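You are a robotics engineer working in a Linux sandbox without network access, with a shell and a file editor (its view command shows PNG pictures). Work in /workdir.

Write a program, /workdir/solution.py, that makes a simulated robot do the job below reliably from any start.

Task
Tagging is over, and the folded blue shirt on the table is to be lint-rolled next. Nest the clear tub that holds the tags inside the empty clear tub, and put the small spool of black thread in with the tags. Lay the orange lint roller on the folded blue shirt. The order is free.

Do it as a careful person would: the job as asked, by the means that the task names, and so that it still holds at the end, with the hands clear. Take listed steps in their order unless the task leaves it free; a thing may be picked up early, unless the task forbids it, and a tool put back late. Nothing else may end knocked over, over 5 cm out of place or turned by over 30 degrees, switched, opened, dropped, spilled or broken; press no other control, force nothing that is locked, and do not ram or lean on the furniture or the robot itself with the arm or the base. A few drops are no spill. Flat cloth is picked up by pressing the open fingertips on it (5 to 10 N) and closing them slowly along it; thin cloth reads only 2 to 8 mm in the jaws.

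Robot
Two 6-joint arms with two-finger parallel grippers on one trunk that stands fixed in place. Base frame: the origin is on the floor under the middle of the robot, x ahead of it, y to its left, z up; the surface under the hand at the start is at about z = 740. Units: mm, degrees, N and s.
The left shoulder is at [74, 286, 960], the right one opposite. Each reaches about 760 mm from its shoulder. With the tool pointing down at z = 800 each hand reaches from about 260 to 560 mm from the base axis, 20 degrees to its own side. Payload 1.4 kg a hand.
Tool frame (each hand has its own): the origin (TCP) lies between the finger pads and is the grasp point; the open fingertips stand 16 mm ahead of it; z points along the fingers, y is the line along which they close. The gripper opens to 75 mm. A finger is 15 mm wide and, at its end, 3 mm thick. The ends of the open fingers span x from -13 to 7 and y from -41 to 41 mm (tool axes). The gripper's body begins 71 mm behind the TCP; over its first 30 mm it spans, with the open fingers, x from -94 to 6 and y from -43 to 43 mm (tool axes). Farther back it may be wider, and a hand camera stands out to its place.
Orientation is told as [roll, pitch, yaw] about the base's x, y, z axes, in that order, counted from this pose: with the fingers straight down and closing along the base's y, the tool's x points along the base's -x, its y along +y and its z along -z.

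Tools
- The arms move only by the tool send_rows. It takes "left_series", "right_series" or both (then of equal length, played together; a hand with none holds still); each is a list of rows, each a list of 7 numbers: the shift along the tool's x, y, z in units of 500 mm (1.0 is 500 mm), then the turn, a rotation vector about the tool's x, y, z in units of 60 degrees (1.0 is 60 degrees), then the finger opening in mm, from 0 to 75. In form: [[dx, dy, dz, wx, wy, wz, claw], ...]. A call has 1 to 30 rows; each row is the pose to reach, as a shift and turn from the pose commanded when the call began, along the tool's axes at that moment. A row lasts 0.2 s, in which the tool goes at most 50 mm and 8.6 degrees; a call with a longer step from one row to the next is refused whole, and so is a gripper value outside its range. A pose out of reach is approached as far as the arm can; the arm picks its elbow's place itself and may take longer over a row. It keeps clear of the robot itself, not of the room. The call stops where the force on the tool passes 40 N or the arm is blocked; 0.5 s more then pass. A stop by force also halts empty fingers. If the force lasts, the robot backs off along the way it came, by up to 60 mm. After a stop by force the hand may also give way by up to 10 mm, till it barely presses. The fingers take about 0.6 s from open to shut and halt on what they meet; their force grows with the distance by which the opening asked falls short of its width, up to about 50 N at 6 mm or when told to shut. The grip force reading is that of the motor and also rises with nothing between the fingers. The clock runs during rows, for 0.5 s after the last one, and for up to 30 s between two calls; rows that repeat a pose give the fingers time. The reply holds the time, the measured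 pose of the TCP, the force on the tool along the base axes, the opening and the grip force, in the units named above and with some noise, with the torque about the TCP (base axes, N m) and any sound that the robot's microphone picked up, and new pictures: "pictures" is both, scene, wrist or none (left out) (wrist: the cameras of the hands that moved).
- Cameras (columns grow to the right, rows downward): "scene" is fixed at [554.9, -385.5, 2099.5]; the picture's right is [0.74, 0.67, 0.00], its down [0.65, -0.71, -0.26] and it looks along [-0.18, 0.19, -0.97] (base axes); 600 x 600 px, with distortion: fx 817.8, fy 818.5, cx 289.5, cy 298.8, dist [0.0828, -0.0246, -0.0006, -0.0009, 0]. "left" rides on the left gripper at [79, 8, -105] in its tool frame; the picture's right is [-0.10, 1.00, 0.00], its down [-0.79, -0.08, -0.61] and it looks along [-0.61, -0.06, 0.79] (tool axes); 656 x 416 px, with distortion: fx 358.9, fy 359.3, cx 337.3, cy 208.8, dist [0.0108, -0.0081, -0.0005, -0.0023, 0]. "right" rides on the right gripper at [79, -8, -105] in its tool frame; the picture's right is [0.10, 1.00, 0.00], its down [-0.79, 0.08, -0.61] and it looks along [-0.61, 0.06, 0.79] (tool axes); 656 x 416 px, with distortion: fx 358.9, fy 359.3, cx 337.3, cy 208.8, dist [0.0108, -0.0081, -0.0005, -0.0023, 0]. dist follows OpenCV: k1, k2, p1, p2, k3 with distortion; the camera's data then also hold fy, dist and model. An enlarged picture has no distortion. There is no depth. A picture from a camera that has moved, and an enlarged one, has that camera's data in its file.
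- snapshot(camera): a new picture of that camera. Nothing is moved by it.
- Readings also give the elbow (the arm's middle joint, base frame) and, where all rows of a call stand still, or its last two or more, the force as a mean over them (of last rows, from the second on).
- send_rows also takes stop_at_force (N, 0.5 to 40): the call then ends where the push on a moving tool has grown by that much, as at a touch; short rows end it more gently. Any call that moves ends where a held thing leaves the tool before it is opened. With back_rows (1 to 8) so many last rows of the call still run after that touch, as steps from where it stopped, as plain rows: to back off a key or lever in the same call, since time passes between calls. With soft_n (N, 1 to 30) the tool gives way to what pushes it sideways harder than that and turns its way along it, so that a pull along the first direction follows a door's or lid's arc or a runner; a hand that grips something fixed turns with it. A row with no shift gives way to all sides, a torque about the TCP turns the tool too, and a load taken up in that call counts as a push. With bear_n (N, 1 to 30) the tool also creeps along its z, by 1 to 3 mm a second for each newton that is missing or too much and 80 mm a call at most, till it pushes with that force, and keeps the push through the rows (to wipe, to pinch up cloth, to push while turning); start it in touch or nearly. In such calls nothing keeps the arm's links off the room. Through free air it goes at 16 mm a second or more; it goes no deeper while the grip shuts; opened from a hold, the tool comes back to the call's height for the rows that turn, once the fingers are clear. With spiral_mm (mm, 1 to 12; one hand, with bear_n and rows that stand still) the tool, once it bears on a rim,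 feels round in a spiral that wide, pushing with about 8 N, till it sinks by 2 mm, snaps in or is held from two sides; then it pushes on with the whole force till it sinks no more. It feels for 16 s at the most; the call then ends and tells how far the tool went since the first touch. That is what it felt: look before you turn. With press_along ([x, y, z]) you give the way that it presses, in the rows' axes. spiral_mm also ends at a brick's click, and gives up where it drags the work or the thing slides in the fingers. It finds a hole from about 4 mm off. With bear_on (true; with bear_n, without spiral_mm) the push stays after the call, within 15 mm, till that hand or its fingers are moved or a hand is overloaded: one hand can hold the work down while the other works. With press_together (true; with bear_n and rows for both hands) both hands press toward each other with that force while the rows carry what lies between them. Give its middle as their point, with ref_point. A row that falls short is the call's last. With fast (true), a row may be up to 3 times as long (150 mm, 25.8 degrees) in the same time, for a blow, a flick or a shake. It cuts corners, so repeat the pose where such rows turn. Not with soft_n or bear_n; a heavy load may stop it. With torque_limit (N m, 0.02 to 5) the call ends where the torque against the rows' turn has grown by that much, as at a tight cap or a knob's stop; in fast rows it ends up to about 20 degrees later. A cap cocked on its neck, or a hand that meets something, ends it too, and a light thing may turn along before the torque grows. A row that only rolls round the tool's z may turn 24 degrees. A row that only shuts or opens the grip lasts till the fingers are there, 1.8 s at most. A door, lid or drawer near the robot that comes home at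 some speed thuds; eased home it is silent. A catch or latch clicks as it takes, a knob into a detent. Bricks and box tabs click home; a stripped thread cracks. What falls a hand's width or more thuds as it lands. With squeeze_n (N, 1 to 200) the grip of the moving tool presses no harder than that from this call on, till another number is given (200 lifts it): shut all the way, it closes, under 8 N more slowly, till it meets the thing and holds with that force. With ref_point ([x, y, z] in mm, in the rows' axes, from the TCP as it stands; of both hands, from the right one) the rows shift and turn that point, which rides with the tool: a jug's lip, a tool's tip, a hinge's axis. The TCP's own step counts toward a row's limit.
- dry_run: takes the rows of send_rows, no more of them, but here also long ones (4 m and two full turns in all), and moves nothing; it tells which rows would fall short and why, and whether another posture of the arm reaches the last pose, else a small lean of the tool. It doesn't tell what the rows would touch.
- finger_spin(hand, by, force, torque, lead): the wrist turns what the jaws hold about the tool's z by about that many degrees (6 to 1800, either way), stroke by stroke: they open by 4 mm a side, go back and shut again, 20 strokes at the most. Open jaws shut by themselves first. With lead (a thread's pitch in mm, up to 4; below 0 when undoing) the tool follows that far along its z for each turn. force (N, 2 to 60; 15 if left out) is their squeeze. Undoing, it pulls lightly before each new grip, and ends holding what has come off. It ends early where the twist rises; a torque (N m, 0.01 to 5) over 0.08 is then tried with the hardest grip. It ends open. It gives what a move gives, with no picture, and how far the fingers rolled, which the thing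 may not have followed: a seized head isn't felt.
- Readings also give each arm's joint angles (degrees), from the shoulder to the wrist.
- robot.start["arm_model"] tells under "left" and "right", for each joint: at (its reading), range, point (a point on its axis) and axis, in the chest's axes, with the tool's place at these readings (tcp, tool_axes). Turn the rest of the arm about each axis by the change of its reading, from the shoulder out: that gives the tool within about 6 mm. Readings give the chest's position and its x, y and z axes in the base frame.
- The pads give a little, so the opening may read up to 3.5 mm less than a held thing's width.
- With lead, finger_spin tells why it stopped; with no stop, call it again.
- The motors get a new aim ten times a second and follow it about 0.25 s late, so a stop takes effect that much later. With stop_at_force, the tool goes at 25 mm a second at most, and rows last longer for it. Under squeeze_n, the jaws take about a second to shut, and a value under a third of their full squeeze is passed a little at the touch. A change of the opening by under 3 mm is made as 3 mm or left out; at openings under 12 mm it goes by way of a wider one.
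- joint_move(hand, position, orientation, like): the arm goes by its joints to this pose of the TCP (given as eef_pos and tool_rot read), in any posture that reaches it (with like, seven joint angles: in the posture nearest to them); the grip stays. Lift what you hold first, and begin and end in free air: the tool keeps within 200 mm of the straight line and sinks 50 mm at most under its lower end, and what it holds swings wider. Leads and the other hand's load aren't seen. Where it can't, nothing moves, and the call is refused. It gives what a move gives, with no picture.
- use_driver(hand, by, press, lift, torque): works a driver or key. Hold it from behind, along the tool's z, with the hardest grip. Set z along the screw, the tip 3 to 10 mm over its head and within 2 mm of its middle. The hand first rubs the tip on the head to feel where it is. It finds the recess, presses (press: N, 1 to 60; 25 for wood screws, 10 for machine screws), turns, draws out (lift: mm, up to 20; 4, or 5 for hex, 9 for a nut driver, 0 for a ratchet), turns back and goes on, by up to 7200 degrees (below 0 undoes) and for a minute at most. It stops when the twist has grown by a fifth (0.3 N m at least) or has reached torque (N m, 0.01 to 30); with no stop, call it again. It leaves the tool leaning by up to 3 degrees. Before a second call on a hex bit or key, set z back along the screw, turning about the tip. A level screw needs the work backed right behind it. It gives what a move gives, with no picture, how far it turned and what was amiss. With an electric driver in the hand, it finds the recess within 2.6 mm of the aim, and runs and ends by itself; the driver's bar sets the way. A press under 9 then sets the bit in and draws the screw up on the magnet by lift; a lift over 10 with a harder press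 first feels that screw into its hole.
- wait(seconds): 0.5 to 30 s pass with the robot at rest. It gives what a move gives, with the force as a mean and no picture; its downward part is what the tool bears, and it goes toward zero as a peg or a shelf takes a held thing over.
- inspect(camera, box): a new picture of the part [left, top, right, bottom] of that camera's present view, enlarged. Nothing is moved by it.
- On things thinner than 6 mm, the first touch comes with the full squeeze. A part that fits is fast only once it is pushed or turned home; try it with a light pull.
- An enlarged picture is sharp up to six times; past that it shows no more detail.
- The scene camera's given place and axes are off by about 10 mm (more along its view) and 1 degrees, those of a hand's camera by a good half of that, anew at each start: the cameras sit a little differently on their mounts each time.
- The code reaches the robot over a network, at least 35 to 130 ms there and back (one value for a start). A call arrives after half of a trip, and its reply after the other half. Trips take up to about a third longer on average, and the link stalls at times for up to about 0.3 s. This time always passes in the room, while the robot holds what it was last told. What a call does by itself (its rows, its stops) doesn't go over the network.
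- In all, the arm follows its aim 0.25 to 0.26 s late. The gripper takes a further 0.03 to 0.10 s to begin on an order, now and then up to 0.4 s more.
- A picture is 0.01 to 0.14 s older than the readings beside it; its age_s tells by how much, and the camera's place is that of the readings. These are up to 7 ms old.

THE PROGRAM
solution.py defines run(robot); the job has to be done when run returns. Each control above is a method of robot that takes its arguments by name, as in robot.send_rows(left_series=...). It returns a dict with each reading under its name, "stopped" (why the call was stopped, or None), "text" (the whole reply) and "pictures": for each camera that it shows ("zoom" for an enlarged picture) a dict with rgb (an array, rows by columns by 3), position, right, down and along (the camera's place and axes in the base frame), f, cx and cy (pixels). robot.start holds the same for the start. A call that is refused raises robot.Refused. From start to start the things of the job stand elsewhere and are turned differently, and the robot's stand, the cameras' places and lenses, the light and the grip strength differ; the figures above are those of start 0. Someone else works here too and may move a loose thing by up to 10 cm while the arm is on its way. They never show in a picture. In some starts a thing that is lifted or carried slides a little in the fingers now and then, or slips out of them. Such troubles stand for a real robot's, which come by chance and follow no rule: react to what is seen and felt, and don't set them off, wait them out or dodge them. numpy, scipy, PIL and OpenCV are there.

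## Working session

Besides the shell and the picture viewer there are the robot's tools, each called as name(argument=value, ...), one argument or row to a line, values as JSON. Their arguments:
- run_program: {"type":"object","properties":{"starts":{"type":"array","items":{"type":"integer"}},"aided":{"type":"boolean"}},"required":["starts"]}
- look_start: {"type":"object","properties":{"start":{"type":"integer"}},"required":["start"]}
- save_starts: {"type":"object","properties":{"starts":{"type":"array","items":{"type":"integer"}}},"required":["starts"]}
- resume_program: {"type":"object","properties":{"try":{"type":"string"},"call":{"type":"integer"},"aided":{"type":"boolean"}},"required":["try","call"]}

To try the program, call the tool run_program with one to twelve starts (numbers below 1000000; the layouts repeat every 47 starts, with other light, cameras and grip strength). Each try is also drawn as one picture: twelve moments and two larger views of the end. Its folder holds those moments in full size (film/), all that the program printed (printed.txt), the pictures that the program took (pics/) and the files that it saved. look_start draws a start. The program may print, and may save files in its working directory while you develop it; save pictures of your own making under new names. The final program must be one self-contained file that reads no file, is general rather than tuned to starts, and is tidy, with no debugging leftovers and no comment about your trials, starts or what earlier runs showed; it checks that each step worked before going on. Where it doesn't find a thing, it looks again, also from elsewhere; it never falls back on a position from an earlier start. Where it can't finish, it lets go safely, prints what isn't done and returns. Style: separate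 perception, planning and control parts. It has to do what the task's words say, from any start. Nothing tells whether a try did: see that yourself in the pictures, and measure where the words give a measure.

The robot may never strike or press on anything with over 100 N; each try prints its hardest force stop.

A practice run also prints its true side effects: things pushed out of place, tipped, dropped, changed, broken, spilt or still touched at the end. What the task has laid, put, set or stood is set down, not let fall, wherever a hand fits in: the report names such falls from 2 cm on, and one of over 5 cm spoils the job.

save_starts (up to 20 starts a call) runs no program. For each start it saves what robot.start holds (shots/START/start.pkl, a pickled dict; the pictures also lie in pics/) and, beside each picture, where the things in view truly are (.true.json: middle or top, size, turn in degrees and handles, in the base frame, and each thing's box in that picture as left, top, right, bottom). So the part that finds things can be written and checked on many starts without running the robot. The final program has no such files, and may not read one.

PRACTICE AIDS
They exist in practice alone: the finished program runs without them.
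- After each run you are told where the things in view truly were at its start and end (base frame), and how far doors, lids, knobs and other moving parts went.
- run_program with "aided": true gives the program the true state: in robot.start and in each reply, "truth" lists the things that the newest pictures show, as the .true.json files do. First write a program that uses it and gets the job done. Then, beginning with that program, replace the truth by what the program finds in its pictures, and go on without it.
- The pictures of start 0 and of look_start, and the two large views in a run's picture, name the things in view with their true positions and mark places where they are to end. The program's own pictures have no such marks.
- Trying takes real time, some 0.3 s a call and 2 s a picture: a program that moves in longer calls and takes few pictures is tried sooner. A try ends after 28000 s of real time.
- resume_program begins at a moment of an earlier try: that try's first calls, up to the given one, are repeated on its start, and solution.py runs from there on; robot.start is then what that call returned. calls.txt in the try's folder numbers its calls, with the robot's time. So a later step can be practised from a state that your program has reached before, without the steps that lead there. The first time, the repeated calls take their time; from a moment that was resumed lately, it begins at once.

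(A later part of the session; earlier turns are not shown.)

```bash
cd /workdir && cat parts/00_head.py parts/10_camera.py; cat dev/tail.py dev/lib.py dev/common.py dev/rec.py dev/exp.py
```

```text
"""Nest the tag tub in the empty tub, put the spool in with the tags, lay the lint roller on the shirt.

Units are mm, radians and N unless a name says otherwise. Poses are 4 x 4 matrices.
"""
import itertools
from dataclasses import dataclass

import cv2
import numpy as np
from scipy.ndimage import maximum_filter1d
from scipy.spatial.transform import Rotation

TABLE_Z = 740.0
HANDS = ("left", "right")
THINGS = ("tag tub", "empty tub", "spool", "roller", "shirt")
UP = np.array([0.0, 0.0, 1.0])
FINGERS_DOWN = np.diag([-1.0, 1.0, -1.0])
rad = np.radians


# ======================================================================================
# Geometry
# ======================================================================================

def make_pose(rotation=np.eye(3), position=(0.0, 0.0, 0.0)):
    pose = np.eye(4)
    pose[:3, :3] = rotation
    pose[:3, 3] = position
    return pose


def turn(vector):
    return Rotation.from_rotvec(vector).as_matrix()


def turn_vector(rotation):
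    return Rotation.from_matrix(rotation).as_rotvec()


def flat_pose(x, y, yaw, z=TABLE_Z):
    return make_pose(turn([0.0, 0.0, yaw]), (x, y, z))


def inverse(pose):
    return make_pose(pose[:3, :3].T, -pose[:3, :3].T @ pose[:3, 3])


def transform(pose, points):
    return np.asarray(points, float) @ pose[:3, :3].T + pose[:3, 3]


def shifted(pose, shift):
    return make_pose(pose[:3, :3], pose[:3, 3] + shift)


def raised(pose, height):
    return shifted(pose, height * UP)


def yaw_of(pose):
    return np.arctan2(pose[1, 0], pose[0, 0])


def tilt_of(pose):
    return np.arccos(np.clip(pose[2, 2], -1.0, 1.0))


def levelled(pose, z=TABLE_Z):
    return flat_pose(pose[0, 3], pose[1, 3], yaw_of(pose), z)


def gap_between(a, b):
    """Distance and angle from one pose to another."""
    return (np.linalg.norm(a[:3, 3] - b[:3, 3]),
            np.linalg.norm(turn_vector(a[:3, :3].T @ b[:3, :3])))


def blend(a, b, share):
    rotation = a[:3, :3] @ turn(share * turn_vector(a[:3, :3].T @ b[:3, :3]))
    return make_pose(rotation, a[:3, 3] + share * (b[:3, 3] - a[:3, 3]))


def legs(start, end, longest, widest):
    """Poses after `start` up to `end`, in even steps of at most that length and turn."""
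    distance, angle = gap_between(start, end)
    count = int(np.ceil(max(distance / longest, angle / widest, 1e-3)))
    return [blend(start, end, (k + 1) / count) for k in range(count)]


def unit(vectors):
    vectors = np.asarray(vectors, float)
    return vectors / np.maximum(np.linalg.norm(vectors, axis=-1, keepdims=True), 1e-9)


def wrap(angle, period=2 * np.pi):
    return (angle + period / 2) % period - period / 2


def read_tool_pose(reply, hand):
    rotation = Rotation.from_euler("xyz", reply[hand + "_tool_rot"], degrees=True).as_matrix()
    return make_pose(rotation @ FINGERS_DOWN, reply[hand + "_eef_pos"])


# ======================================================================================
# Perception: pictures
# ======================================================================================

class View:
    """A picture with the lens and the pose of the camera that took it."""

    def __init__(self, picture):
        self.rgb = np.asarray(picture["rgb"])
        self.height, self.width = self.rgb.shape[:2]
        self.focal = np.array([picture["f"], picture.get("fy", picture["f"])], float)
        self.centre = np.array([picture["cx"], picture["cy"]], float)
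        self.dist = np.array(picture.get("dist", np.zeros(5)), float)
        axes = np.array([picture["right"], picture["down"], picture["along"]], float).T
        self.read_pose = make_pose(Rotation.from_matrix(axes).as_matrix(), picture["position"])
        self.pose = self.read_pose
        self.blocked = np.zeros((self.height, self.width), np.uint8)
        self.log_rgb = np.log(self.rgb.astype(np.float32) + 8.0)

    def pixels(self, local):
        """Pixels of points given in the camera's own axes."""
        depth = np.maximum(local[..., 2], 1e-3)
        x, y = np.clip(local[..., 0] / depth, -1.6, 1.6), np.clip(local[..., 1] / depth, -1.6, 1.6)
        k1, k2, p1, p2, k3 = self.dist
        r2 = np.minimum(x * x + y * y, 1.6)
        gain = 1 + r2 * (k1 + r2 * (k2 + r2 * k3))
        u = x * gain + 2 * p1 * x * y + p2 * (r2 + 2 * x * x)
        v = y * gain + 2 * p2 * x * y + p1 * (r2 + 2 * y * y)
        return np.stack([u, v], axis=-1) * self.focal + self.centre

    def project(self, points, pose=None):
        return self.pixels(transform(inverse(self.pose if pose is None else pose), points))

    def rays(self, pixels):
        """Directions, in the camera's own axes, that these pixels look along."""
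        pixels = np.asarray(pixels, float)
        flat = (pixels - self.centre) / self.focal
        for _ in range(6):
            local = np.concatenate([flat, np.ones_like(flat[..., :1])], axis=-1)
            flat = flat + (pixels - self.pixels(local)) / self.focal
        return np.concatenate([flat, np.ones_like(flat[..., :1])], axis=-1)

    def on_level(self, pixels, z):
        rays = self.rays(pixels) @ self.pose[:3, :3].T
        return self.pose[:3, 3] + rays * ((z - self.pose[2, 3]) / np.minimum(rays[..., 2:], -1e-3))

    def pixels_per_mm(self, points):
        return self.focal[0] / np.maximum(transform(inverse(self.pose), points)[..., 2], 1.0)

    def sees(self, pixels, border=2):
        u, v = pixels[..., 0], pixels[..., 1]
        inside = (u > border) & (v > border) & (u < self.width - 1 - border) & (v < self.height - 1 - border)
        return inside & (sample(self.blocked, pixels) == 0)

    def balanced(self, cast):
        self.log_rgb = self.log_rgb - np.asarray(cast, np.float32)
        return self

    def whiteness(self):
        """Blue over red: high on white and clear plastic, low on wood, and little changed by shade."""
        return self.log_rgb[..., 2] - self.log_rgb[..., 0]

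    def lightness(self):
        return self.log_rgb[..., :2].mean(axis=2)

    def paleness(self):
        """The weakest colour channel: high only on white."""
        return self.log_rgb.min(axis=2)

    def redness(self):
        return np.ascontiguousarray(self.log_rgb[..., 0])


def stitch(pictures):
    """One large view from enlarged parts of the same camera's picture."""
    parts = [View(picture) for picture in pictures]
    focal = np.mean([part.focal[0] for part in parts])
    spans = np.array([part.rays([[0, 0], [part.width - 1, part.height - 1]])[:, :2] * focal for part in parts])
    low, high = np.floor(spans[:, 0].min(axis=0)), np.ceil(spans[:, 1].max(axis=0))
    size = tuple(int(value) for value in high - low + 1)
    total, weights = np.zeros(size[::-1] + (3,), np.float32), np.zeros(size[::-1], np.float32)
    for part in parts:
        scale = focal / part.focal[0]
        warp = np.hstack([scale * np.eye(2), (-scale * part.centre - low)[:, None]])
        inside = np.pad(np.ones((part.height - 4, part.width - 4), np.uint8), 2)
        weight = cv2.warpAffine(cv2.distanceTransform(inside, cv2.DIST_L1, 3), warp, size)
        total += weight[..., None] * cv2.warpAffine(part.rgb.astype(np.float32), warp, size, flags=cv2.INTER_CUBIC)
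        weights += weight
    rgb = np.clip(total / np.maximum(weights, 1e-6)[..., None], 0, 255).astype(np.uint8)
    whole = View(dict(pictures[0], rgb=rgb, f=focal, cx=-low[0], cy=-low[1]))
    whole.blocked[weights < 0.5] = 1
    return whole


def sample(image, pixels):
    shape = pixels.shape[:-1]
    flat = np.asarray(pixels, np.float32).reshape(-1, 2)
    count = len(flat)
    flat = np.concatenate([flat, np.zeros((-count % 512 or 512, 2), np.float32)]).reshape(-1, 512, 2)
    values = cv2.remap(image, flat, None, cv2.INTER_LINEAR, borderMode=cv2.BORDER_REPLICATE)
    return values.reshape((-1,) + image.shape[2:])[:count].reshape(shape + image.shape[2:])


def blur(image, sigma):
    return cv2.GaussianBlur(image, (0, 0), sigma) if sigma > 0.3 else image


def masked_blur(image, mask, sigma):
    weight = mask.astype(np.float32)
    return blur(image * weight, sigma) / np.maximum(blur(weight, sigma), 1e-3)


def disc(radius):
    size = 2 * int(round(radius)) + 1
    return cv2.getStructuringElement(cv2.MORPH_ELLIPSE, (size, size))


class Grid:
    """A level raster over the table: columns run along x, rows along y."""

    def __init__(self, low, high, step):
        self.low, self.step = np.asarray(low, float), step
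        self.columns, self.rows = np.ceil((np.asarray(high) - self.low) / step).astype(int)

    def points(self, z):
        x, y = np.meshgrid(np.arange(self.columns), np.arange(self.rows))
        return np.stack([x * self.step + self.low[0], y * self.step + self.low[1], np.full(x.shape, z)], axis=-1)

    def cells(self, points):
        return (np.asarray(points)[..., :2] - self.low) / self.step

    def place(self, cells):
        return np.asarray(cells) * self.step + self.low

    def render(self, view, image, z):
        """The image as seen from straight above on the level z, and where the view shows that level."""
        pixels = view.project(self.points(z))
        return sample(image, pixels), view.sees(pixels)



# ---- development only ----
import pickle as _pickle, time as _time, traceback as _traceback
_LOG = []; _ROBOT = [None]; _OUT = [None]
def _fmt(x):
    if isinstance(x, (float, np.floating)): return '%.2f' % x if abs(x) < 3 else '%.1f' % x
    if isinstance(x, np.ndarray): return '[' + ' '.join('%.1f' % v for v in x.ravel()) + ']'
    if isinstance(x, (list, tuple)): return '(' + ' '.join(_fmt(v) for v in x) + ')'
    if isinstance(x, dict): return '{' + ', '.join(f'{k}: {_fmt(v)}' for k, v in x.items()) + '}'
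    return str(x)
def note(*a, view=None, layout=None):
    n = len(_ROBOT[0].calls) if _ROBOT[0] else 0
    print(f'@{n}', *[_fmt(x) for x in a], file=_OUT[0], flush=True)
    if view is not None and _ROBOT[0]:
        _LOG.append(dict(n=n, kind=a[0], rgb=cv2.imencode('.png', view.rgb)[1], pose=view.pose, focal=view.focal, centre=view.centre, dist=view.dist,
                         blocked=cv2.imencode('.png', view.blocked)[1], cast=np.median(np.log(view.rgb[::16, ::16] + 8.0) - view.log_rgb[::16, ::16], axis=(0, 1)),
                         layout=layout and {k: getattr(v, 'outline', v) for k, v in layout.items()}))
class _Rec:
    def __init__(s, r): s.r = r; s.start = r.start; s.Refused = r.Refused; s.calls = []
    def __getattr__(s, n):
        def f(**k):
            out = getattr(s.r, n)(**k)
            s.calls.append((n, k, {key: v for key, v in out.items() if key != 'pictures'})); return out
        return f
_run = run
def run(robot):
    _ROBOT[0] = rec = _Rec(robot); t = _time.time(); _OUT[0] = open('log.txt', 'w')
    try: _run(rec)
    except Exception: print(_traceback.format_exc())
    finally:
        print('real %.0f s, cpu %.0f s' % (_time.time() - t, _time.process_time())); _pickle.dump((rec.start, rec.calls, _LOG), open('rec.pkl', 'wb'))
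import glob
for _f in sorted(glob.glob('/workdir/parts/*.py'))+['/workdir/dev/tail.py']:
    exec(compile(open(_f).read(),_f,'exec'))
import pickle, json, numpy as np, cv2, glob, os
def load(s):
    d=pickle.load(open(f'/workdir/shots/{s}/start.pkl','rb'))
    return d
def truth(s):
    T={}
    for c in ('scene','left','right'):
        for t in json.load(open(f'/workdir/shots/{s}/pics/000_{c}.true.json'))['things']:
            if 'centre' in t: T.setdefault(t['name'],t)
    return T
def save(name,rgb): cv2.imwrite(f'/workdir/view/{name}.png',np.ascontiguousarray(rgb[...,::-1]))
def grid(ims,n):
    ims=list(ims)
    while len(ims)%n: ims.append(np.zeros_like(ims[0]))
    return np.vstack([np.hstack(ims[i:i+n]) for i in range(0,len(ims),n)])
def truth(s):
    T={}
    for c in ('scene','left','right'):
        for t in json.load(open(f'/workdir/shots/{s}/pics/000_{c}.true.json'))['things']:
            if 'centre' in t: T.setdefault(t['name'],t)
            elif 'top' in t: T.setdefault(t['name'],dict(t,centre=[t['top'][0],t['top'][1],765.]))
    return T
def as_dict(things):
    T={}
    for t in things:
        if 'centre' in t: T[t['name']]=t
    for t in things:
        if 'top' in t: T.setdefault(t['name'],dict(t,centre=[t['top'][0],t['top'][1],765.]))
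    return T
import sys,time; sys.path.insert(0,'/workdir/dev')
from common import *
from lib import *
np.set_printoptions(precision=1,suppress=True,linewidth=200)
def draw(im,v,P,c,r=12):
    for p in v.project(P):
        if np.all(np.abs(p)<5000): cv2.circle(im,(int(p[0]*16),int(p[1]*16)),r,c,-1,cv2.LINE_AA,4)
def view_of(e):
    v=View(dict(rgb=cv2.imdecode(e['rgb'],1),f=e['focal'][0],fy=e['focal'][1],cx=e['centre'][0],cy=e['centre'][1],dist=e['dist'],right=e['pose'][:3,0],down=e['pose'][:3,1],along=e['pose'][:3,2],position=e['pose'][:3,3]))
    v.blocked=cv2.imdecode(e['blocked'],0); v.n=e['n']; v.layout=e['layout']; return v.balanced(e['cast'])
def rec(name): return pickle.load(open(f'/workdir/runs/{name}/rec.pkl','rb'))
def crop(v,P,half,size=440,im=None):
    c=v.project(P); s=size/(2*half*float(v.pixels_per_mm(P)))
    return cv2.warpAffine(v.rgb if im is None else im,np.array([[s,0,size/2-s*c[0]],[0,s,size/2-s*c[1]]]),(size,size),flags=cv2.INTER_CUBIC)
import sys; sys.path.insert(0,'/workdir/dev')
from lib import *
from common import as_dict
import pickle
np.set_printoptions(precision=1,suppress=True,linewidth=200)
def down(yaw,lean=0.,lean_dir=0.):
    return turn(lean*np.array([np.sin(lean_dir),-np.cos(lean_dir),0]))@turn([0,0,yaw])@FINGERS_DOWN
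def setup(robot):
    st=robot.start; K={h:Kinematics(st,h) for h in HANDS}; C=Calibration(K); A={h:Arm(robot,h,C) for h in HANDS}
    for h,s in (('left',1),('right',-1)): A[h].swing_to(make_pose(down(s*rad(70)),[160,s*570,990]))
    v=stitch([robot.inspect(camera='scene',box=[j*195,i*195,j*195+210,i*195+210])['pictures']['zoom'] for i in range(3) for j in range(3)])
    v.balanced(colour_cast(v)); g=Grid([50,-800],[950,750],2.0)
    F=[f for f in Tub.search(v,g) if f.share>.55]; v.pose=raised(v.pose,TABLE_Z-np.mean([f.pose[2,3] for f in F]))
    F=sorted([Tub.fit(v,levelled(raised(f.pose,0)),9,ON_TABLE) for f in F],key=lambda f:-Tub.dark_share(v,f.pose))
    return A,C,TableMap(v),v,g,F[0].pose,F[1].pose
def desc(P): return f'{P[:3,3]} rot {np.degrees(turn_vector(P[:3,:3]))}'
def tr(r,n):
    t=as_dict(r.get('truth',[])).get(n,{}); return {k:t.get(k) for k in ('centre','yaw','tilt','foot_top_z')}
class Rec:
    """logs all calls and replies"""
    def __init__(s,r): s.r=r; s.start=r.start; s.Refused=r.Refused; s.calls=[]
    def __getattr__(s,n):
        def f(**k):
            try: out=getattr(s.r,n)(**k)
            except s.Refused as e:
                s.calls.append((n,k,'refused:'+str(e))); raise
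            s.calls.append((n,k,out)); return out
        return f
    def dump(s): pickle.dump((s.start,s.calls),open('rec.pkl','wb'))
```

```bash
cd /workdir && cat parts/50_plan.py
```

```text
# ======================================================================================
# Planning: room for the hand
# ======================================================================================

@dataclass
class Block:
    """A prism on a rounded rectangle (half x, half y, corner radius); with a `wall` it is hollow."""
    pose: np.ndarray
    outline: tuple
    height: float
    wall: float = np.inf

    def distances(self, points):
        """How far the points lie beside the block, and how far above its top."""
        local = transform(inverse(self.pose), points)
        beside = rounded_distance(local[..., 0], local[..., 1], *self.outline)
        return np.maximum(beside, -beside - self.wall), local[..., 2] - self.height


def clearance(points, blocks):
    return min((np.maximum(*block.distances(points)).min() for block in blocks), default=np.inf)


def tub_blocks(pose):
    return [Block(pose, Tub.FLANGE_OUT[:3], Tub.HEIGHT, 12.0)]


def spool_blocks(pose):
    radius, top = (Spool.RADIUS, Spool.HALF) if Spool.stands(pose) else (24.0, Spool.RADIUS)
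    return [Block(make_pose(position=pose[:3, 3]), (radius,) * 3, top)]


def roller_blocks(pose):
    parts = ((23.0, (47.0, 59.0, 20.0), 47.0), (110.0, (40.0, 15.0, 2.0), 47.0), (171.0, (22.0, 15.0, 8.0), 30.0))
    return [Block(pose @ flat_pose(x, 0.0, 0.0, 0.0), outline, height) for x, outline, height in parts]


BODIES = {"tag tub": Tub.body(), "empty tub": Tub.body(), "spool": Spool.body(), "roller": Roller.body()}
BLOCKS = {"tag tub": tub_blocks, "empty tub": tub_blocks, "spool": spool_blocks, "roller": roller_blocks}


def blocks_of(layout, names):
    return [block for name in names if name in layout and name in BLOCKS for block in BLOCKS[name](layout[name])]


HAND_BULK = np.vstack([lattice((50, 25), (43, 21.5), (15, 15)) + [-44, 0, -86],
                       lattice((50, 50), (52, 52), (20, 20)) + [-44, 0, -145],
                       lattice((14, 14), (22, 22), (15, 15)) + [79, 0, -105],
                       lattice((12, 12), (15, 15), (0, 1)) + [38, 0, -96]])


def finger_points(opening):
    return np.vstack([line for side in (-1, 1) for line in finger_lines(opening, side)])


def placed(poses, points):
    """The points as carried by each of the poses."""
    poses = np.asarray(poses)
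    return points @ poses[:, :3, :3].transpose(0, 2, 1) + poses[:, None, :3, 3]


def drawn_back(poses, distance):
    return poses @ make_pose(position=(0.0, 0.0, -distance))


def stand_off(tools):
    """Where the hand takes its last look before a grasp, and where it goes back to after letting go."""
    return drawn_back(tools, 60.0)


# ======================================================================================
# Planning: how each thing is held and where it may go
# ======================================================================================

@dataclass
class Grasp:
    tool: np.ndarray        # the tool's pose in the thing's own frame
    width: float            # of what lies between the pads
    cost: float = 0.0

    def opening(self):
        return self.width + 24.0

    def holds_at(self, gap):
        return max(1.2, self.width - 9.0) < gap < self.width + 9.0


def tool_pose(position, yaw=0.0, tilt=0.0, lean=0.0, pad=(0.0, 0.0)):
    """A tool pose with the pads' point (x, z) at `position`; `lean` turns about the closing line, `tilt` slants it."""
    rotation = turn([0.0, 0.0, yaw]) @ FINGERS_DOWN @ turn([tilt, 0.0, 0.0]) @ turn([0.0, lean, 0.0])
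    return make_pose(rotation, position - rotation @ [pad[0], 0.0, pad[1]])


def lowest_pad_point(lean):
    return FINGER_PAD[np.argmax(FINGER_PAD @ [-np.sin(lean), np.cos(lean)])]


LEANS = rad(np.arange(-40, 41, 8))


def tub_grasps(_):
    """One wall is pinched just under the rim, with the fingers slanted as the wall and its flange are."""
    slant, depth, grasps = rad(13), 11.0, []
    long_walls = [(side, along, 60.3, 58.0, abs(along) / 15) for side in (-90, 90) for along in (0, -15, 15, -30, 30)]
    short_walls = [(side, 0, 87.3, 31.0, 3.0) for side in (0, 180)]
    for (side, along, out, straight, cost), way, lean in itertools.product(long_walls + short_walls, (1, -1), LEANS):
        tips = np.array([along, out - depth * np.sin(slant), Tub.HEIGHT - depth * np.cos(slant)])
        tool = tool_pose(tips, (1 - way) * np.pi / 2, way * slant, lean, lowest_pad_point(lean))
        fingers = transform(tool, finger_points(0.0))
        if np.abs(fingers[fingers[:, 2] < Tub.HEIGHT + 4.0, 0]).max() < straight:
            grasps.append(Grasp(flat_pose(0.0, 0.0, rad(side), 0.0) @ tool, 5.5, cost + (lean / rad(20)) ** 2))
    return grasps


def spool_grasps(pose):
    if Spool.stands(pose):
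        return [Grasp(tool_pose(5.0 * UP, yaw, 0.0, lean, (-3.0, 1.0)), 2 * Spool.RADIUS, (lean / rad(25)) ** 2)
                for yaw, lean in itertools.product(rad(np.arange(0, 360, 15)), LEANS)]
    from_table = inverse(Spool.lying(0.0, 0.0, 0.0, 0.0))
    return [Grasp(from_table @ tool_pose(4.0 * UP, quarter * np.pi / 2, 0.0, lean, lowest_pad_point(lean)),
                  2 * (Spool.HALF if quarter % 2 else Spool.RADIUS), (lean / rad(20)) ** 2 + 2.0 * (quarter % 2))
            for quarter, lean in itertools.product(range(4), LEANS)]


def roller_grasps(_):
    """By the handle if the arm reaches it, else by the fork's band; never by the sticky roll."""
    grasps, yaws = [], (0.0, np.pi)
    for x, yaw, tilt, lean, depth in itertools.product((94.0, 108.0, 124.0), yaws, rad(np.arange(-55, 56, 11)),
                                                       rad(np.arange(-48, 49, 12)), (8.0, 0.0)):
        cost = (tilt / rad(35)) ** 2 + (lean / rad(30)) ** 2 + (x - 94.0) / 20 + (8.0 - depth) / 8
        grasps.append(Grasp(tool_pose(Roller.on_axis(x, 0.0), yaw, tilt, lean, (-4.0, -depth)), 26.0, cost))
    for index, side, yaw, lean in itertools.product((3, 4, 5, 6), (1, -1), yaws, rad(np.arange(-48, 49, 8))):
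        before, at, after = Roller.FORK[index - 1:index + 2] * [1, side]
        tool = tool_pose([*at, 23.0], yaw + np.arctan2(*(after - before)[::-1]), 0.0, lean, lowest_pad_point(lean))
        grasp = Grasp(tool, 5.0, 5.0 + (lean / rad(30)) ** 2)
        fingers = transform(tool, finger_points(grasp.opening()))
        if np.hypot(fingers[:, 0], fingers[:, 2] - Roller.RADIUS).min() > Roller.RADIUS + 4.0:
            grasps.append(grasp)
    return grasps


def resting_pose(name, pose):
    """The thing's pose when it rests at the origin in the way it does now."""
    if name != "spool":
        return np.eye(4)
    return Spool.standing(0.0, 0.0, 0.0) if Spool.stands(pose) else Spool.lying(0.0, 0.0, 0.0, 0.0)


def spool_goals(layout):
    rest = resting_pose("spool", layout["spool"])
    return [(layout["tag tub"] @ flat_pose(x, y, yaw, Tub.TAGS_Z) @ rest, (x / 10) ** 2 + (y / 20) ** 2)
            for x, y, _ in lattice((14, 14), (36, 18), (0, 1)) for yaw in rad(np.arange(0, 360, 15))]


def tub_goals(layout):
    return [(layout["empty tub"] @ flat_pose(0.0, 0.0, yaw, Tub.NESTED_RISE), 0.0) for yaw in (0.0, np.pi)]


def roller_goals(layout):
    shirt, goals = layout["shirt"], []
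    for (x, y, _), yaw in itertools.product(lattice((30, 10), (30, 10), (0, 1)), rad(np.arange(0, 360, 10))):
        pose = flat_pose(*(shirt.middle() + [x, y]), yaw, Shirt.TOP) @ flat_pose(-Roller.MIDDLE, 0.0, 0.0, 0.0)
        depth = shirt.depth_of(transform(pose, Roller.FEET)).min()
        if depth > 12.0:
            goals.append((pose, (max(40.0 - depth, 0.0) / 10) ** 2 + (np.hypot(x, y) / 20) ** 2))
    return goals


def table_goals(name, layout, target, is_bare):
    """Places on the bare table, between the thing and its target, to rest it for another grasp."""
    pose, goals = layout[name], []
    middle, rest = 0.6 * pose[:2, 3] + 0.4 * target, resting_pose(name, pose)
    for (x, y, _), yaw in itertools.product(lattice((160, 40), (160, 40), (0, 1)), rad(np.arange(0, 360, 30))):
        goal = flat_pose(*(middle + [x, y]), yaw) @ rest
        if is_bare(transform(goal, BODIES[name])):
            goals.append((goal, (np.hypot(x, y) / 80) ** 2))
    return goals


# ======================================================================================
# Planning: moving a thing
# ======================================================================================

@dataclass
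class Plan:
    hand: str
    grasp: Grasp
    goal: np.ndarray        # the thing's pose when set down
    path: list              # the tool's poses from above the start to above the goal


class Planner:
    """Chooses hand, grasp, goal and path for one thing among the others."""

    LEAST_MARGIN = 4.0

    def __init__(self, calibration, layout, name, target):
        self.calibration, self.name = calibration, name
        self.target = blocks_of(layout, [target])
        self.others = blocks_of(layout, set(layout) - {name, target})
        self.platform = [Block(calibration.base(), (172.0, 480.0, 1.0), 848.0)]

    def _reach_cost(self, hand, tools):
        """Grows toward the arm's limits; infinite where the tool can't come to these poses and leave them."""
        lifted = tools.copy()
        lifted[..., 2, 3] += 55.0
        margin = self.calibration.margin(hand, [tools, lifted, stand_off(tools)]).min(axis=0)
        return np.where(margin > self.LEAST_MARGIN, (np.maximum(20.0 - margin, 0.0) / 9) ** 2, np.inf)

    def _hand_fits(self, grasp, thing):
        """Whether the open hand can come straight to its grasp of the thing and touch nothing on the way."""
        tool = thing @ grasp.tool
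        tools = np.linspace(tool, stand_off(tool), 4)
        fingers, bulk = placed(tools, finger_points(grasp.opening())), placed(tools, HAND_BULK)
        around = self.others + self.platform
        return (fingers[..., 2].min() > TABLE_Z + 3.0 and bulk[..., 2].min() > TABLE_Z + 18.0
                and clearance(bulk, BLOCKS[self.name](thing) + self.target + around) > 14.0
                and clearance(fingers, around) > 9.0 and clearance(fingers, self.target) > 3.5)

    def hover(self, hand, tool):
        """A pose over the tool's stand-off that is high enough to swing to, or None."""
        near = stand_off(tool)
        lowest = transform(near, np.vstack([HAND_BULK, finger_points(WIDE_OPEN)]))[:, 2].min()
        inward = unit(np.append(self.calibration.kinematics[hand].base - near[:2, 3], 0.0))
        for distance in (0.0, 25.0, 50.0, 80.0, -30.0):
            pose = shifted(near, max(TABLE_Z + 120.0 - lowest, 20.0) * UP + distance * inward)
            if self.calibration.margin(hand, pose) > self.LEAST_MARGIN:
                return pose
        return None

    def _path(self, hand, grasp, start, goal):
        """Tool poses that carry the thing no higher than it takes to clear what lies near its way."""
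        things = np.array([start] + legs(start, goal, 22.0, rad(6.0)))
        tools = things @ grasp.tool
        points = np.concatenate([placed(things, BODIES[self.name]), placed(tools, HAND_BULK),
                                 placed(tools, finger_points(grasp.width))], axis=1)
        lifts = np.maximum(TABLE_Z + 32.0 - points[..., 2].min(axis=1), np.linspace(0.0, 25.0, len(things)))
        for blocks, berth in ((self.others, 35.0), (self.target, 90.0)):
            for beside, above in (block.distances(points) for block in blocks):
                lifts = np.maximum(lifts, np.where(beside < berth, 20.0 - above, 0.0).max(axis=1))
        tools[:, 2, 3] += maximum_filter1d(lifts, 3, mode="nearest")
        joints = self.calibration.kinematics[hand].solve(tools)[0]
        if (self.calibration.margin(hand, tools).min() > self.LEAST_MARGIN / 2
                and np.abs(np.diff(joints, axis=0)).max() < rad(40)
                and clearance(placed(tools, HAND_BULK), self.platform) > 14.0):
            return list(tools)
        return None

    def _goal_costs(self, hand, grasp, start, goals):
        poses, costs = np.array([pose for pose, _ in goals]), np.array([cost for _, cost in goals])
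        turning = np.arccos(np.clip((np.sum(poses[:, :3, :3] * start[:3, :3], axis=(1, 2)) - 1) / 2, -1.0, 1.0))
        return self._reach_cost(hand, poses @ grasp.tool) + costs + (turning / rad(120)) ** 2

    def free(self, goals):
        """Those goals at which the thing keeps off the others."""
        return [goal for goal in goals if clearance(transform(goal[0], BODIES[self.name]), self.others) > 10.0]

    def delivery(self, hand, grasp, start, goals):
        """The best plan that brings the thing, held by this grasp, to one of the goals; or None."""
        costs = self._goal_costs(hand, grasp, start, goals) if goals else np.zeros(0)
        for index in np.argsort(costs)[:min(25, np.isfinite(costs).sum())]:
            goal = goals[index][0]
            path = self._hand_fits(grasp, goal) and self._path(hand, grasp, start, goal)
            if path and self.hover(hand, goal @ grasp.tool) is not None:
                return Plan(hand, grasp, goal, path)
        return None

    def plans(self, start, grasps, goals, hands=HANDS):
        """Ways to bring the thing from where it rests to one of the goals, the best first."""
        options, tools = [], start @ np.array([grasp.tool for grasp in grasps])
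        for hand in hands if goals else ():
            costs = self._reach_cost(hand, tools) + [grasp.cost for grasp in grasps]
            likely = np.argsort(costs)[:np.isfinite(costs).sum()]
            for index in itertools.islice((index for index in likely if self._hand_fits(grasps[index], start)), 200):
                options.append((costs[index] + self._goal_costs(hand, grasps[index], start, goals).min(), hand, index))
        for cost, hand, index in sorted(options):
            if np.isfinite(cost) and self.hover(hand, tools[index]) is not None:
                plan = self.delivery(hand, grasps[index], start, goals)
                if plan:
                    plan.cost = cost
                    yield plan
```

```bash
cd /workdir && cat parts/60_arm.py parts/70_job.py
```

```text
# ======================================================================================
# Control: one arm with its gripper and camera
# ======================================================================================

class Trouble(Exception):
    """A step can't go on as it was planned."""


class Arm:
    """Moves the tool to true poses on the table map, and takes located pictures."""

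    FRICTION_LAG = rad([0.15, 0.65, 0.4, 0.3, 0.28, 0.3])

    def __init__(self, robot, hand, calibration):
        self.robot, self.hand, self.calibration = robot, hand, calibration
        self.kinematics = calibration.kinematics[hand]
        self.side = 1.0 if hand == "left" else -1.0
        self.reply = robot.start
        self.commanded = self.read()
        self.opening, self.parked = WIDE_OPEN, False
        self.told_mount = inverse(View(robot.start["pictures"][hand]).read_pose) @ self.read()
        self.mount_shifts, self.cast = [], None

    def read(self):
        return read_tool_pose(self.reply, self.hand)

    def pose(self):
        return self.calibration.true_pose(self.hand, self.read())

    def gap(self):
        return self.reply[self.hand + "_finger_gap"]

    def mount(self):
        """The tool's pose in the camera's axes."""
        return shifted(self.told_mount, np.median(self.mount_shifts, axis=0) if self.mount_shifts else 0.0)

    def is_calibrated(self):
        return self.hand in self.calibration.newest

    def _swing(self, read):
        angles = Rotation.from_matrix(read[:3, :3] @ FINGERS_DOWN).as_euler("xyz", degrees=True)
        try:
            self.reply = self.robot.joint_move(hand=self.hand, position=read[:3, 3].tolist(),
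                                               orientation=angles.tolist(), like=self.kinematics.readings(read))
        except self.robot.Refused as refusal:
            note("refused", read[:3, 3], str(refusal))
            return False
        self.commanded, self.parked = self.read() if self.reply["stopped"] else read, False
        return not self.reply["stopped"]

    def _swing_to_reading(self, read):
        """Goes by the joints, through free air; where the robot finds no direct way, by way of a middle pose."""
        middle = tool_pose(np.array([330.0, self.side * 300.0, 970.0]))
        if not (self._swing(read) or (self._swing(middle) and self._swing(read))):
            raise Trouble(f"the {self.hand} arm finds no way to its next pose")

    def swing_to(self, pose):
        self._swing_to_reading(self.calibration.read_pose(self.hand, pose))

    def park(self):
        """Takes the hand to the robot's side, out of the scene camera's way."""
        if not self.parked:
            self._swing_to_reading(tool_pose(np.array([160.0, self.side * 570.0, 990.0]), self.side * rad(70)))
            self.parked = True

    def _rows(self, commands):
        steps = inverse(self.commanded) @ np.array(commands)
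        rows = [[*(step[:3, 3] / 500.0), *(turn_vector(step[:3, :3]) / rad(60)), self.opening] for step in steps]
        return {self.hand + "_series": np.array(rows).tolist()}

    def _send(self, commands, **options):
        for first in range(0, len(commands), 30):
            part = commands[first:first + 30]
            self.reply = self.robot.send_rows(**self._rows(part), **options)
            if self.reply["stopped"] or "out of reach" in self.reply["text"]:
                self.commanded = self.read()
                note(self.reply["text"][-400:])
                raise Trouble(f"the {self.hand} arm stopped: {self.reply['stopped'] or 'out of reach'}")
            self.commanded = part[-1]

    def can_follow(self, waypoints):
        reads = [self.calibration.read_pose(self.hand, pose) for pose in waypoints]
        text = self.robot.dry_run(**self._rows(reads))["text"]
        if "fall short" in text: note(text)
        return "fall short" not in text

    def follow(self, waypoints, step):
        """Goes along straight legs at `step` mm a row, leading each joint by what its friction holds it back."""
        path = [self.read()]
        for waypoint in waypoints:
            path += legs(path[-1], self.calibration.read_pose(self.hand, waypoint), step, rad(0.25 * step))
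        joints = self.kinematics.solve([self.commanded] + path)[0]
        lead, commands = joints[0] - joints[1], [self.commanded]
        for pose, way in zip(path[1:], np.sign(np.diff(joints[1:], axis=0))):
            lead = way * np.clip(way * lead, self.FRICTION_LAG, 2.5 * self.FRICTION_LAG)
            commands += legs(commands[-1], stepped(pose, self.kinematics.jacobian(pose) @ lead), 48.0, rad(8.2))
        self._send(commands[1:] + commands[-1:])

    def move_to(self, pose, step, within):
        """Goes straight to the pose and corrects what is left over."""
        for _ in range(3):
            self.follow([pose], step)
            distance, angle = gap_between(self.pose(), pose)
            note("  move", step_between(pose, self.pose())[:3], np.degrees(angle))
            if distance < within and angle < rad(0.6 * within):
                break

    def lower(self, depth):
        """Goes straight down by that much, or till the hand or its load touches something."""
        self._send(legs(self.commanded, raised(self.commanded, -depth), 5.0, 1.0), stop_at_force=12.0)

    def set_fingers(self, opening, **options):
        self.opening = opening
        self._send([self.commanded], **options)

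    def locate(self, view, reply, table, hidden):
        """Finds the true pose of a view that was taken at the readings of `reply`, and learns from it."""
        read, gap = read_tool_pose(reply, self.hand), reply[self.hand + "_finger_gap"]
        if gap > WIDE_OPEN - 0.5 and len(self.mount_shifts) < 5:
            fit = find_open_fingers(view, view.pose @ self.told_mount)
            if fit.share > 0.75:
                self.mount_shifts.append((inverse(view.pose) @ fit.pose)[:3, 3] - self.told_mount[:3, 3])
        view.pose = guess = self.calibration.true_pose(self.hand, read) @ inverse(self.mount())
        block_fingers(view, view.pose @ self.mount(), gap)
        cast = colour_cast(view) if self.cast is None else self.cast
        if table.locate(view.balanced(cast), self.is_calibrated(), hidden) and self.mount_shifts:
            self.calibration.learn(self.hand, read, view.pose @ self.mount())
            self.cast = cast
        note("look", self.hand, getattr(view, "agreement", None), step_between(guess @ self.mount(), view.pose @ self.mount())[:3], np.degrees(gap_between(guess, view.pose)[1]), len(self.mount_shifts), view=view)
        return view

    def look(self, table, hidden):
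        """A located picture from the hand; `hidden` holds the points of the bodies that cover the table."""
        return self.locate(View(self.robot.snapshot(camera=self.hand)["pictures"][self.hand]), self.reply, table, hidden)


# ======================================================================================
# Control: moving one thing
# ======================================================================================

@dataclass(frozen=True)
class Step:
    words: str
    thing: str
    target: str
    squeeze: float
    grasps: object      # from the thing's pose to the ways to hold it
    goals: object       # from the layout to the poses it may end in, each with a cost
    test: object        # from the layout to whether the step is done

    def can_be_judged(self, layout):
        return self.thing in layout and self.target in layout

    def is_done(self, layout):
        return self.can_be_judged(layout) and self.test(layout)


STEPS = (Step("put the spool in with the tags", "spool", "tag tub", 20.0, spool_grasps, spool_goals, spool_is_with_tags),
         Step("nest the tag tub in the empty tub", "tag tub", "empty tub", 25.0, tub_grasps, tub_goals, tubs_are_nested),
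         Step("lay the lint roller on the shirt", "roller", "shirt", 200.0, roller_grasps, roller_goals, roller_is_on_shirt))


class Move:
    """One try at a step: fetch the thing, carry it, set it down, and leave the hand empty and parked."""

    def __init__(self, job, step):
        self.job, self.step, self.layout = job, step, job.layout
        self.arm = self.plan = None
        self.relay = self.holding = self.low = False

    def _planner(self):
        return Planner(self.job.calibration, self.layout, self.step.thing, None if self.relay else self.step.target)

    def _table_goals(self):
        target = self.layout[self.step.target]
        middle = target.middle() if isinstance(target, Shirt) else target[:2, 3]
        return table_goals(self.step.thing, self.layout, middle, self.job.scene.bare_table(14.0))

    def _plans(self):
        """Direct plans first; then plans that rest the thing where a direct plan exists."""
        start, self.relay = self.layout[self.step.thing], False
        direct, grasps = self._planner(), self.step.grasps(start)
        goals = direct.free(self.step.goals(self.layout))
        yield from direct.plans(start, grasps, goals)
        self.relay = True
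        relay = self._planner()
        for plan in itertools.islice(relay.plans(start, grasps, relay.free(self._table_goals())), 30):
            if next(direct.plans(plan.goal, grasps, goals), None):
                yield plan

    def _look(self):
        poses = {name: pose for name, pose in self.layout.items() if name in BODIES}
        return self.arm.look(self.job.scene.table, [transform(pose, BODIES[name]) for name, pose in poses.items()])

    def _is_in_place(self, view, name):
        """Whether the view shows the thing where the layout has it; if it lies elsewhere, the layout is mended."""
        before = self.layout[name]
        pose = confirm(view, name, before)
        if pose is None:
            pose = find_things(view, grid_around(before, 260.0), [name], self.layout.get("tag tub")).get(name)
            if pose is not None and gap_between(pose, before)[0] < 140.0:
                self.layout[name] = pose
                return False
            if not self.job.doubt_is_settled(name):
                raise Trouble(f"the {name} isn't seen where it was")
            return True
        self.layout[name] = pose
        return True

    def _tool(self):
        return self.layout[self.step.thing] @ self.plan.grasp.tool

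    def _hover(self):
        """Takes a hand over the thing, with the first plan that the robot can follow all the way."""
        for self.plan in itertools.islice(self._plans(), 8):
            note("plan", self.step.thing, self.plan.hand, self.relay, self.plan.cost, self.plan.grasp.width, "tilt", np.degrees(np.arccos(min(1, -self._tool()[2, 2]))), self._tool()[:3, 3], self.plan.goal[:3, 3], [pose[2, 3].round() for pose in self.plan.path[::3]])
            if self.arm is not self.job.arms[self.plan.hand]:
                self.leave()
                self.arm = self.job.arms[self.plan.hand]
            start, end = self._tool(), self.plan.goal @ self.plan.grasp.tool
            self.arm.swing_to(self._planner().hover(self.plan.hand, start))
            path = self.plan.path[::1 + len(self.plan.path) // 20] + self.plan.path[-1:]
            if self.arm.can_follow([stand_off(start), start, *path, end, stand_off(end)]):
                return
        raise Trouble(f"no arm has a way to move the {self.step.thing}")

    def _approach(self):
        """Brings the open hand just before the thing, planning anew whenever that has been moved."""
        for _ in range(4):
            self._rise()
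            self._hover()
            if self._is_in_place(self._look(), self.step.thing):
                self.low = True
                self.arm.follow([stand_off(self._tool())], 25.0)
                if self._is_in_place(self._look(), self.step.thing):
                    return
        raise Trouble(f"the {self.step.thing} doesn't stay in place")

    def _check_grip(self):
        note("gap", self.arm.gap(), self.arm.reply[self.arm.hand + "_ft_force"])
        if not self.plan.grasp.holds_at(self.arm.gap()):
            raise Trouble(f"the {self.step.thing} isn't in the fingers")

    def _take(self):
        self.arm.set_fingers(self.plan.grasp.opening())
        self.arm.move_to(drawn_back(self._tool(), 25.0), 18.0, 4.0)
        self.arm.move_to(self._tool(), 12.0, 2.0)
        self.arm.set_fingers(0.0, squeeze_n=self.step.squeeze)
        self._check_grip()
        self.holding = True
        self.arm.follow([raised(self._tool(), 32.0)], 12.0)
        self._check_grip()

    def _look_at_load(self):
        """A view from the laden hand. A tub is large enough for its slant in the fingers to matter, so it is measured."""
        name, grasp = self.step.thing, self.plan.grasp
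        self.layout[name] = self.arm.pose() @ inverse(grasp.tool)
        view = self._look()
        if name == "tag tub":
            fit = Tub.fit_held(view, self.arm.pose() @ inverse(grasp.tool), self.arm.pose())
            change = inverse(grasp.tool) @ inverse(fit.pose) @ self.arm.pose()
            note("held", change[:3, 3], np.degrees(turn_vector(change[:3, :3])), fit.share, fit.in_view)
            if fit.share > 0.5:
                self.plan.grasp = Grasp(inverse(fit.pose) @ self.arm.pose(), grasp.width)
        self.layout[name] = self.arm.pose() @ inverse(self.plan.grasp.tool)
        return view

    def _deliver(self, goals):
        """Carries the thing to above the best of the goals."""
        planner, grasp = self._planner(), self.plan.grasp
        plan = planner.delivery(self.arm.hand, grasp, self.arm.pose() @ inverse(grasp.tool), planner.free(goals))
        if plan is None:
            raise Trouble(f"the arm has no way on with the {self.step.thing}")
        self.plan = plan
        self.arm.follow(plan.path, 26.0)
        self._check_grip()

    def _carry(self):
        """Brings the thing over its goal, and follows a tub that has been moved meanwhile."""
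        self._look_at_load()
        if self.relay or self.step.target == "shirt":
            return self._deliver([(self.plan.goal, 0.0)] if self.relay else self.step.goals(self.layout))
        for _ in range(3):
            self._deliver(self.step.goals(self.layout))
            goal_in_target = inverse(self.layout[self.step.target]) @ self.plan.goal
            if self._is_in_place(self._look_at_load(), self.step.target):
                self.plan.goal = self.layout[self.step.target] @ goal_in_target
                return None
        raise Trouble(f"the {self.step.target} doesn't stay in place")

    def _set_down(self, goal):
        tool = goal @ self.plan.grasp.tool
        height = self.arm.pose()[2, 3] - tool[2, 3]
        self.arm.move_to(raised(tool, min(height, 42.0)), 16.0, 2.5)
        self.arm.follow([raised(tool, -2.0)], 9.0)
        note("down", step_between(tool, self.arm.pose())[:3], self.arm.gap(), self.arm.reply[self.arm.hand + "_ft_force"])
        self.holding = False
        self.layout[self.step.thing] = goal
        self.arm.set_fingers(self.plan.grasp.opening())

    def _rise(self):
        """Draws the hand back along its fingers and up into free air."""
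        if self.low:
            tool = self.arm.pose()
            self.arm.follow([stand_off(tool)], 16.0)
            hover = self._planner().hover(self.arm.hand, tool)
            self.arm.opening = WIDE_OPEN
            self.arm.follow([raised(stand_off(tool), 20.0) if hover is None else hover], 30.0)
            self.low = False

    def _put_aside(self, start):
        """Sets down what the hand still holds: where it came from, or else on bare table."""
        self.relay = True
        self._deliver([(start, 0.0)] + [(pose, cost + 5.0) for pose, cost in self._table_goals()])
        self._set_down(self.plan.goal)

    def _lower_in_place(self):
        held = transform(self.arm.pose() @ inverse(self.plan.grasp.tool), BODIES[self.step.thing])
        self.arm.lower(held[:, 2].min() - TABLE_Z)

    def leave(self):
        if self.arm is not None:
            for action in (self._rise, self.arm.park):
                attempt(action)

    def _let_go(self, start):
        if self.holding and self.plan.grasp.holds_at(self.arm.gap()) and not attempt(self._put_aside, start):
            if self.plan.grasp.holds_at(self.arm.gap()):
                attempt(self._lower_in_place)
        if self.low and self.arm.opening == 0.0:
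            attempt(self.arm.set_fingers, max(self.plan.grasp.opening(), min(self.arm.gap() + 15.0, WIDE_OPEN)))

    def run(self):
        start = None
        try:
            self._approach()
            start = self.layout[self.step.thing]
            self._take()
            self._carry()
            self._set_down(self.plan.goal)
        finally:
            self._let_go(start)
            self.leave()


def attempt(action, *arguments):
    """Runs the action; tells whether it went through without trouble."""
    try:
        action(*arguments)
    except Trouble as trouble:
        print(f"Trouble: {trouble}.")
        return False
    return True


# ======================================================================================
# Control: the job
# ======================================================================================

class Job:
    """Surveys the table, makes a move that is still needed, and surveys again till all is seen to be done."""

    TRIES = 6

    def __init__(self, robot):
        self.robot = robot
        self.calibration = Calibration({hand: Kinematics(robot.start, hand) for hand in HANDS})
        self.arms = {hand: Arm(robot, hand, self.calibration) for hand in HANDS}
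        self.scene = SceneCamera(robot)
        self.layout, self.doubted = {}, {}

    def doubt_is_settled(self, name):
        """Whether a hand failed to see the thing here before, and a survey has shown it here again since."""
        before, self.doubted[name] = self.doubted.get(name), self.layout[name]
        return before is not None and gap_between(before, self.layout[name])[0] < 8.0

    def _views_from_above(self, arm):
        """Located views from poses that together cover the arm's side of the table."""
        for bearing, distance in itertools.product(rad([-10, -45, 25]), (260.0, 400.0)):
            yaw = arm.side * bearing
            position = np.append(arm.kinematics.base + distance * np.array([np.cos(yaw), np.sin(yaw)]), 930.0)
            if attempt(arm.swing_to, self.calibration.base() @ tool_pose(position, yaw)):
                yield arm.look(self.scene.table, [])

    def _calibrate(self, arm):
        arm.locate(View(self.robot.start["pictures"][arm.hand]), self.robot.start, self.scene.table, [])
        views = self._views_from_above(arm)
        while not arm.is_calibrated() and next(views, None):
            pass
        attempt(arm.park)

    def _missing(self):
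        return [name for name in THINGS if name not in self.layout]

    def _search_with(self, arm):
        views = self._views_from_above(arm)
        while self._missing() and (view := next(views, None)):
            area = grid_around(shifted(view.pose, 180.0 * unit(view.pose[:3, 2] * [1, 1, 0])), 300.0)
            self.layout.update(find_things(view, area, self._missing(), self.layout.get("tag tub")))
        attempt(arm.park)

    def survey(self):
        """Finds the things anew: with the scene camera, twice if need be, and then with the hands' cameras."""
        for arm in self.arms.values():
            attempt(arm.park)
        self.layout = self.scene.survey()
        if self._missing():
            self.layout = {**self.layout, **self.scene.survey()}
        for arm in self.arms.values():
            if not arm.is_calibrated():
                self._calibrate(arm)
        for hand in reversed(HANDS):
            self._search_with(self.arms[hand])
        note("layout", {name: (pose.middle(), pose.whole) if name == "shirt" else (inverse(self.calibration.base()) @ pose)[:3, 3] for name, pose in self.layout.items()}, [step.is_done(self.layout) for step in STEPS], view=self.scene.view, layout=self.layout)

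    def undone(self):
        return [step for step in STEPS if not step.is_done(self.layout)]

    def run(self):
        tries = dict.fromkeys(STEPS, 0)
        while True:
            self.survey()
            steps = [step for step in self.undone() if step.can_be_judged(self.layout) and tries[step] < self.TRIES]
            if not steps:
                return
            step = min(steps, key=lambda step: tries[step] // 3)
            tries[step] += 1
            attempt(Move(self, step).run)


def run(robot):
    job = Job(robot)
    try:
        job.run()
    except robot.Refused as refusal:
        print(f"The robot refused a call: {refusal}")
    for step in job.undone():
        print(f"Not done, or not seen to be done: {step.words}.")
    if not job.undone():
        print("The job is done.")
```

```bash
cd /workdir && ls runs/ runs/008_start0 && grep -n -E "confirm|held|layout|Trouble|plan|tub " runs/008_start0/printed.txt | cut -c1-220 | head -90
```

```text
runs/:
003_start0
004_start0
004_start12
004_start3
004_start7
004_start9
005_start0
006_start0
007_start0
008_start0
008_start7

runs/008_start0:
calls.txt
film
film.png
pics
printed.txt
rec.pkl
solution.py
1:@11 tub [382.7 -116.9] 740.7 0.87 0.87 0.25 0.34
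2:@11 tub [426.9 157.5] 737.0 0.70 0.65 0.16 0.00
7:@11 layout {tag tub: [370.5 -81.0 739.4], empty tub: [419.1 192.6 739.4], spool: [317.6 -341.6 760.8], roller: [582.2 -197.3 739.7], shirt: ([419.6 -512.8] False)} (False False False)
8:@11 plan spool right False 0.00 28.0 tilt 0.00 [331.0 -378.2 767.3] [382.7 -116.9 769.3] (799.0 800.0 839.0 839.0 839.0)
10:@14 confirm spool [0.9 -0.4 0.0] 0.31 0.87 1.00
12:@16 confirm spool [-0.1 -0.0 0.0] 0.31 0.86 1.00
20:@24 confirm tag tub [0.2 -0.8 0.0] 0.44 0.93 0.55
23:@39 tub [382.7 -116.9] 740.8 0.86 0.86 0.25 0.34
24:@39 tub [426.9 157.5] 737.3 0.70 0.63 0.17 0.00
27:@39 layout {tag tub: [360.8 -82.5 739.3], empty tub: [410.6 190.9 740.0], spool: [361.6 -83.5 768.6], roller: [571.9 -199.6 737.2], shirt: ([419.6 -512.8] False)} (True False False)
28:@39 plan tag tub left False 0.06 5.5 tilt 13.0 [389.2 -55.4 796.8] [426.9 157.5 756.0] (866.0 868.0 868.0 868.0 868.0)
30:@42 confirm tag tub [0.1 -0.5 0.0] 0.80 0.84 0.61
32:@44 confirm tag tub [-0.2 0.1 0.0] 0.08 0.80 0.59
40:@52 held [-3.8 -2.0 -5.0] [-2.3 1.3 1.1] 0.87 0.40
43:@54 held [1.4 1.6 3.2] [2.0 -0.8 -0.7] 0.87 0.41
44:@54 confirm empty tub [-2.5 -0.7 0.0] 0.03 0.28 0.54
49:Trouble: the empty tub isn't seen where it was.
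50:@71 tub [382.6 -113.6] 740.7 0.87 0.86 0.22 0.34
51:@71 tub [426.8 157.5] 737.2 0.71 0.64 0.17 0.00
54:@71 layout {tag tub: [359.4 -78.3 738.7], empty tub: [406.6 192.2 738.6], spool: [360.2 -80.2 768.0], roller: [571.7 -196.7 735.9], shirt: ([419.6 -512.8] False)} (True False False)
55:@71 plan tag tub left False 0.06 5.5 tilt 13.0 [389.5 -52.1 796.8] [426.8 157.5 756.0] (866.0 868.0 868.0 868.0 868.0)
57:@74 confirm tag tub [0.1 -0.6 0.0] 0.83 0.84 0.60
59:@76 confirm tag tub [0.1 0.3 0.0] 0.11 0.81 0.59
65:@82 held [-0.8 -1.4 1.5] [-1.4 1.3 0.9] 0.88 0.39
68:@84 held [-0.4 1.3 4.4] [2.5 -0.5 -0.3] 0.88 0.39
69:@84 confirm empty tub [-1.3 -0.2 0.0] 0.31 0.36 0.54
73:@100 tub [427.7 156.6] 730.2 0.46 0.44 0.25 0.29
76:@109 tub [427.6 156.6] 731.2 0.49 0.44 0.26 0.30
83:@117 tub [427.1 156.0] 740.0 0.53 0.53 0.20 0.17
87:@124 tub [427.1 156.0] 740.5 0.47 0.46 0.52 0.30
88:@125 layout {tag tub: [404.3 190.8 737.1], spool: [405.0 198.0 766.4], roller: [566.6 -198.1 732.5], shirt: ([419.6 -512.8] False), empty tub: [403.9 190.9 737.1]} (True False False)
89:@125 plan tag tub left False 0.00 5.5 tilt 13.0 [402.7 213.2 796.8] [427.2 156.7 756.0] (867.0)
91:@128 confirm tag tub [0.2 1.3 0.0] 0.30 0.63 0.59
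93:@130 confirm tag tub [0.5 -0.1 0.0] 0.18 0.60 0.59
99:@136 held [6.7 -2.5 -4.6] [1.3 0.5 0.5] 0.74 0.42
102:@138 held [-3.0 -0.7 17.8] [-4.4 0.4 0.2] 0.88 0.35
103:@138 confirm empty tub [-16.0 -6.0 0.0] 0.22 0.14 0.52
107:@154 tub [430.0 152.0] 737.3 0.49 0.44 0.46 0.29
110:@154 layout {tag tub: [405.9 186.2 752.7], empty tub: [405.6 186.3 736.7], spool: [410.0 183.8 782.0], roller: [566.2 -198.9 732.3], shirt: ([419.6 -512.8] False)} (True True False)
111:@154 plan roller right False 0.73 26.0 tilt 16.2 [593.9 -137.9 767.9] [335.9 -527.6 744.0] (800.0 800.0 800.0 800.0 800.0 800.0 800.0)
113:@157 confirm roller [12.4 10.0 0.0] 6.0 0.00 0.00
116:@159 confirm roller [-0.2 -0.6 0.0] 0.67 1.00 0.11
126:@181 tub [430.0 152.0] 737.5 0.49 0.45 0.45 0.29
129:@181 layout {tag tub: [406.8 187.1 752.7], empty tub: [406.5 187.1 736.7], spool: [410.9 184.6 781.9], roller: [299.9 -488.8 735.9], shirt: ([419.8 -512.4] False)} (True True True)
```

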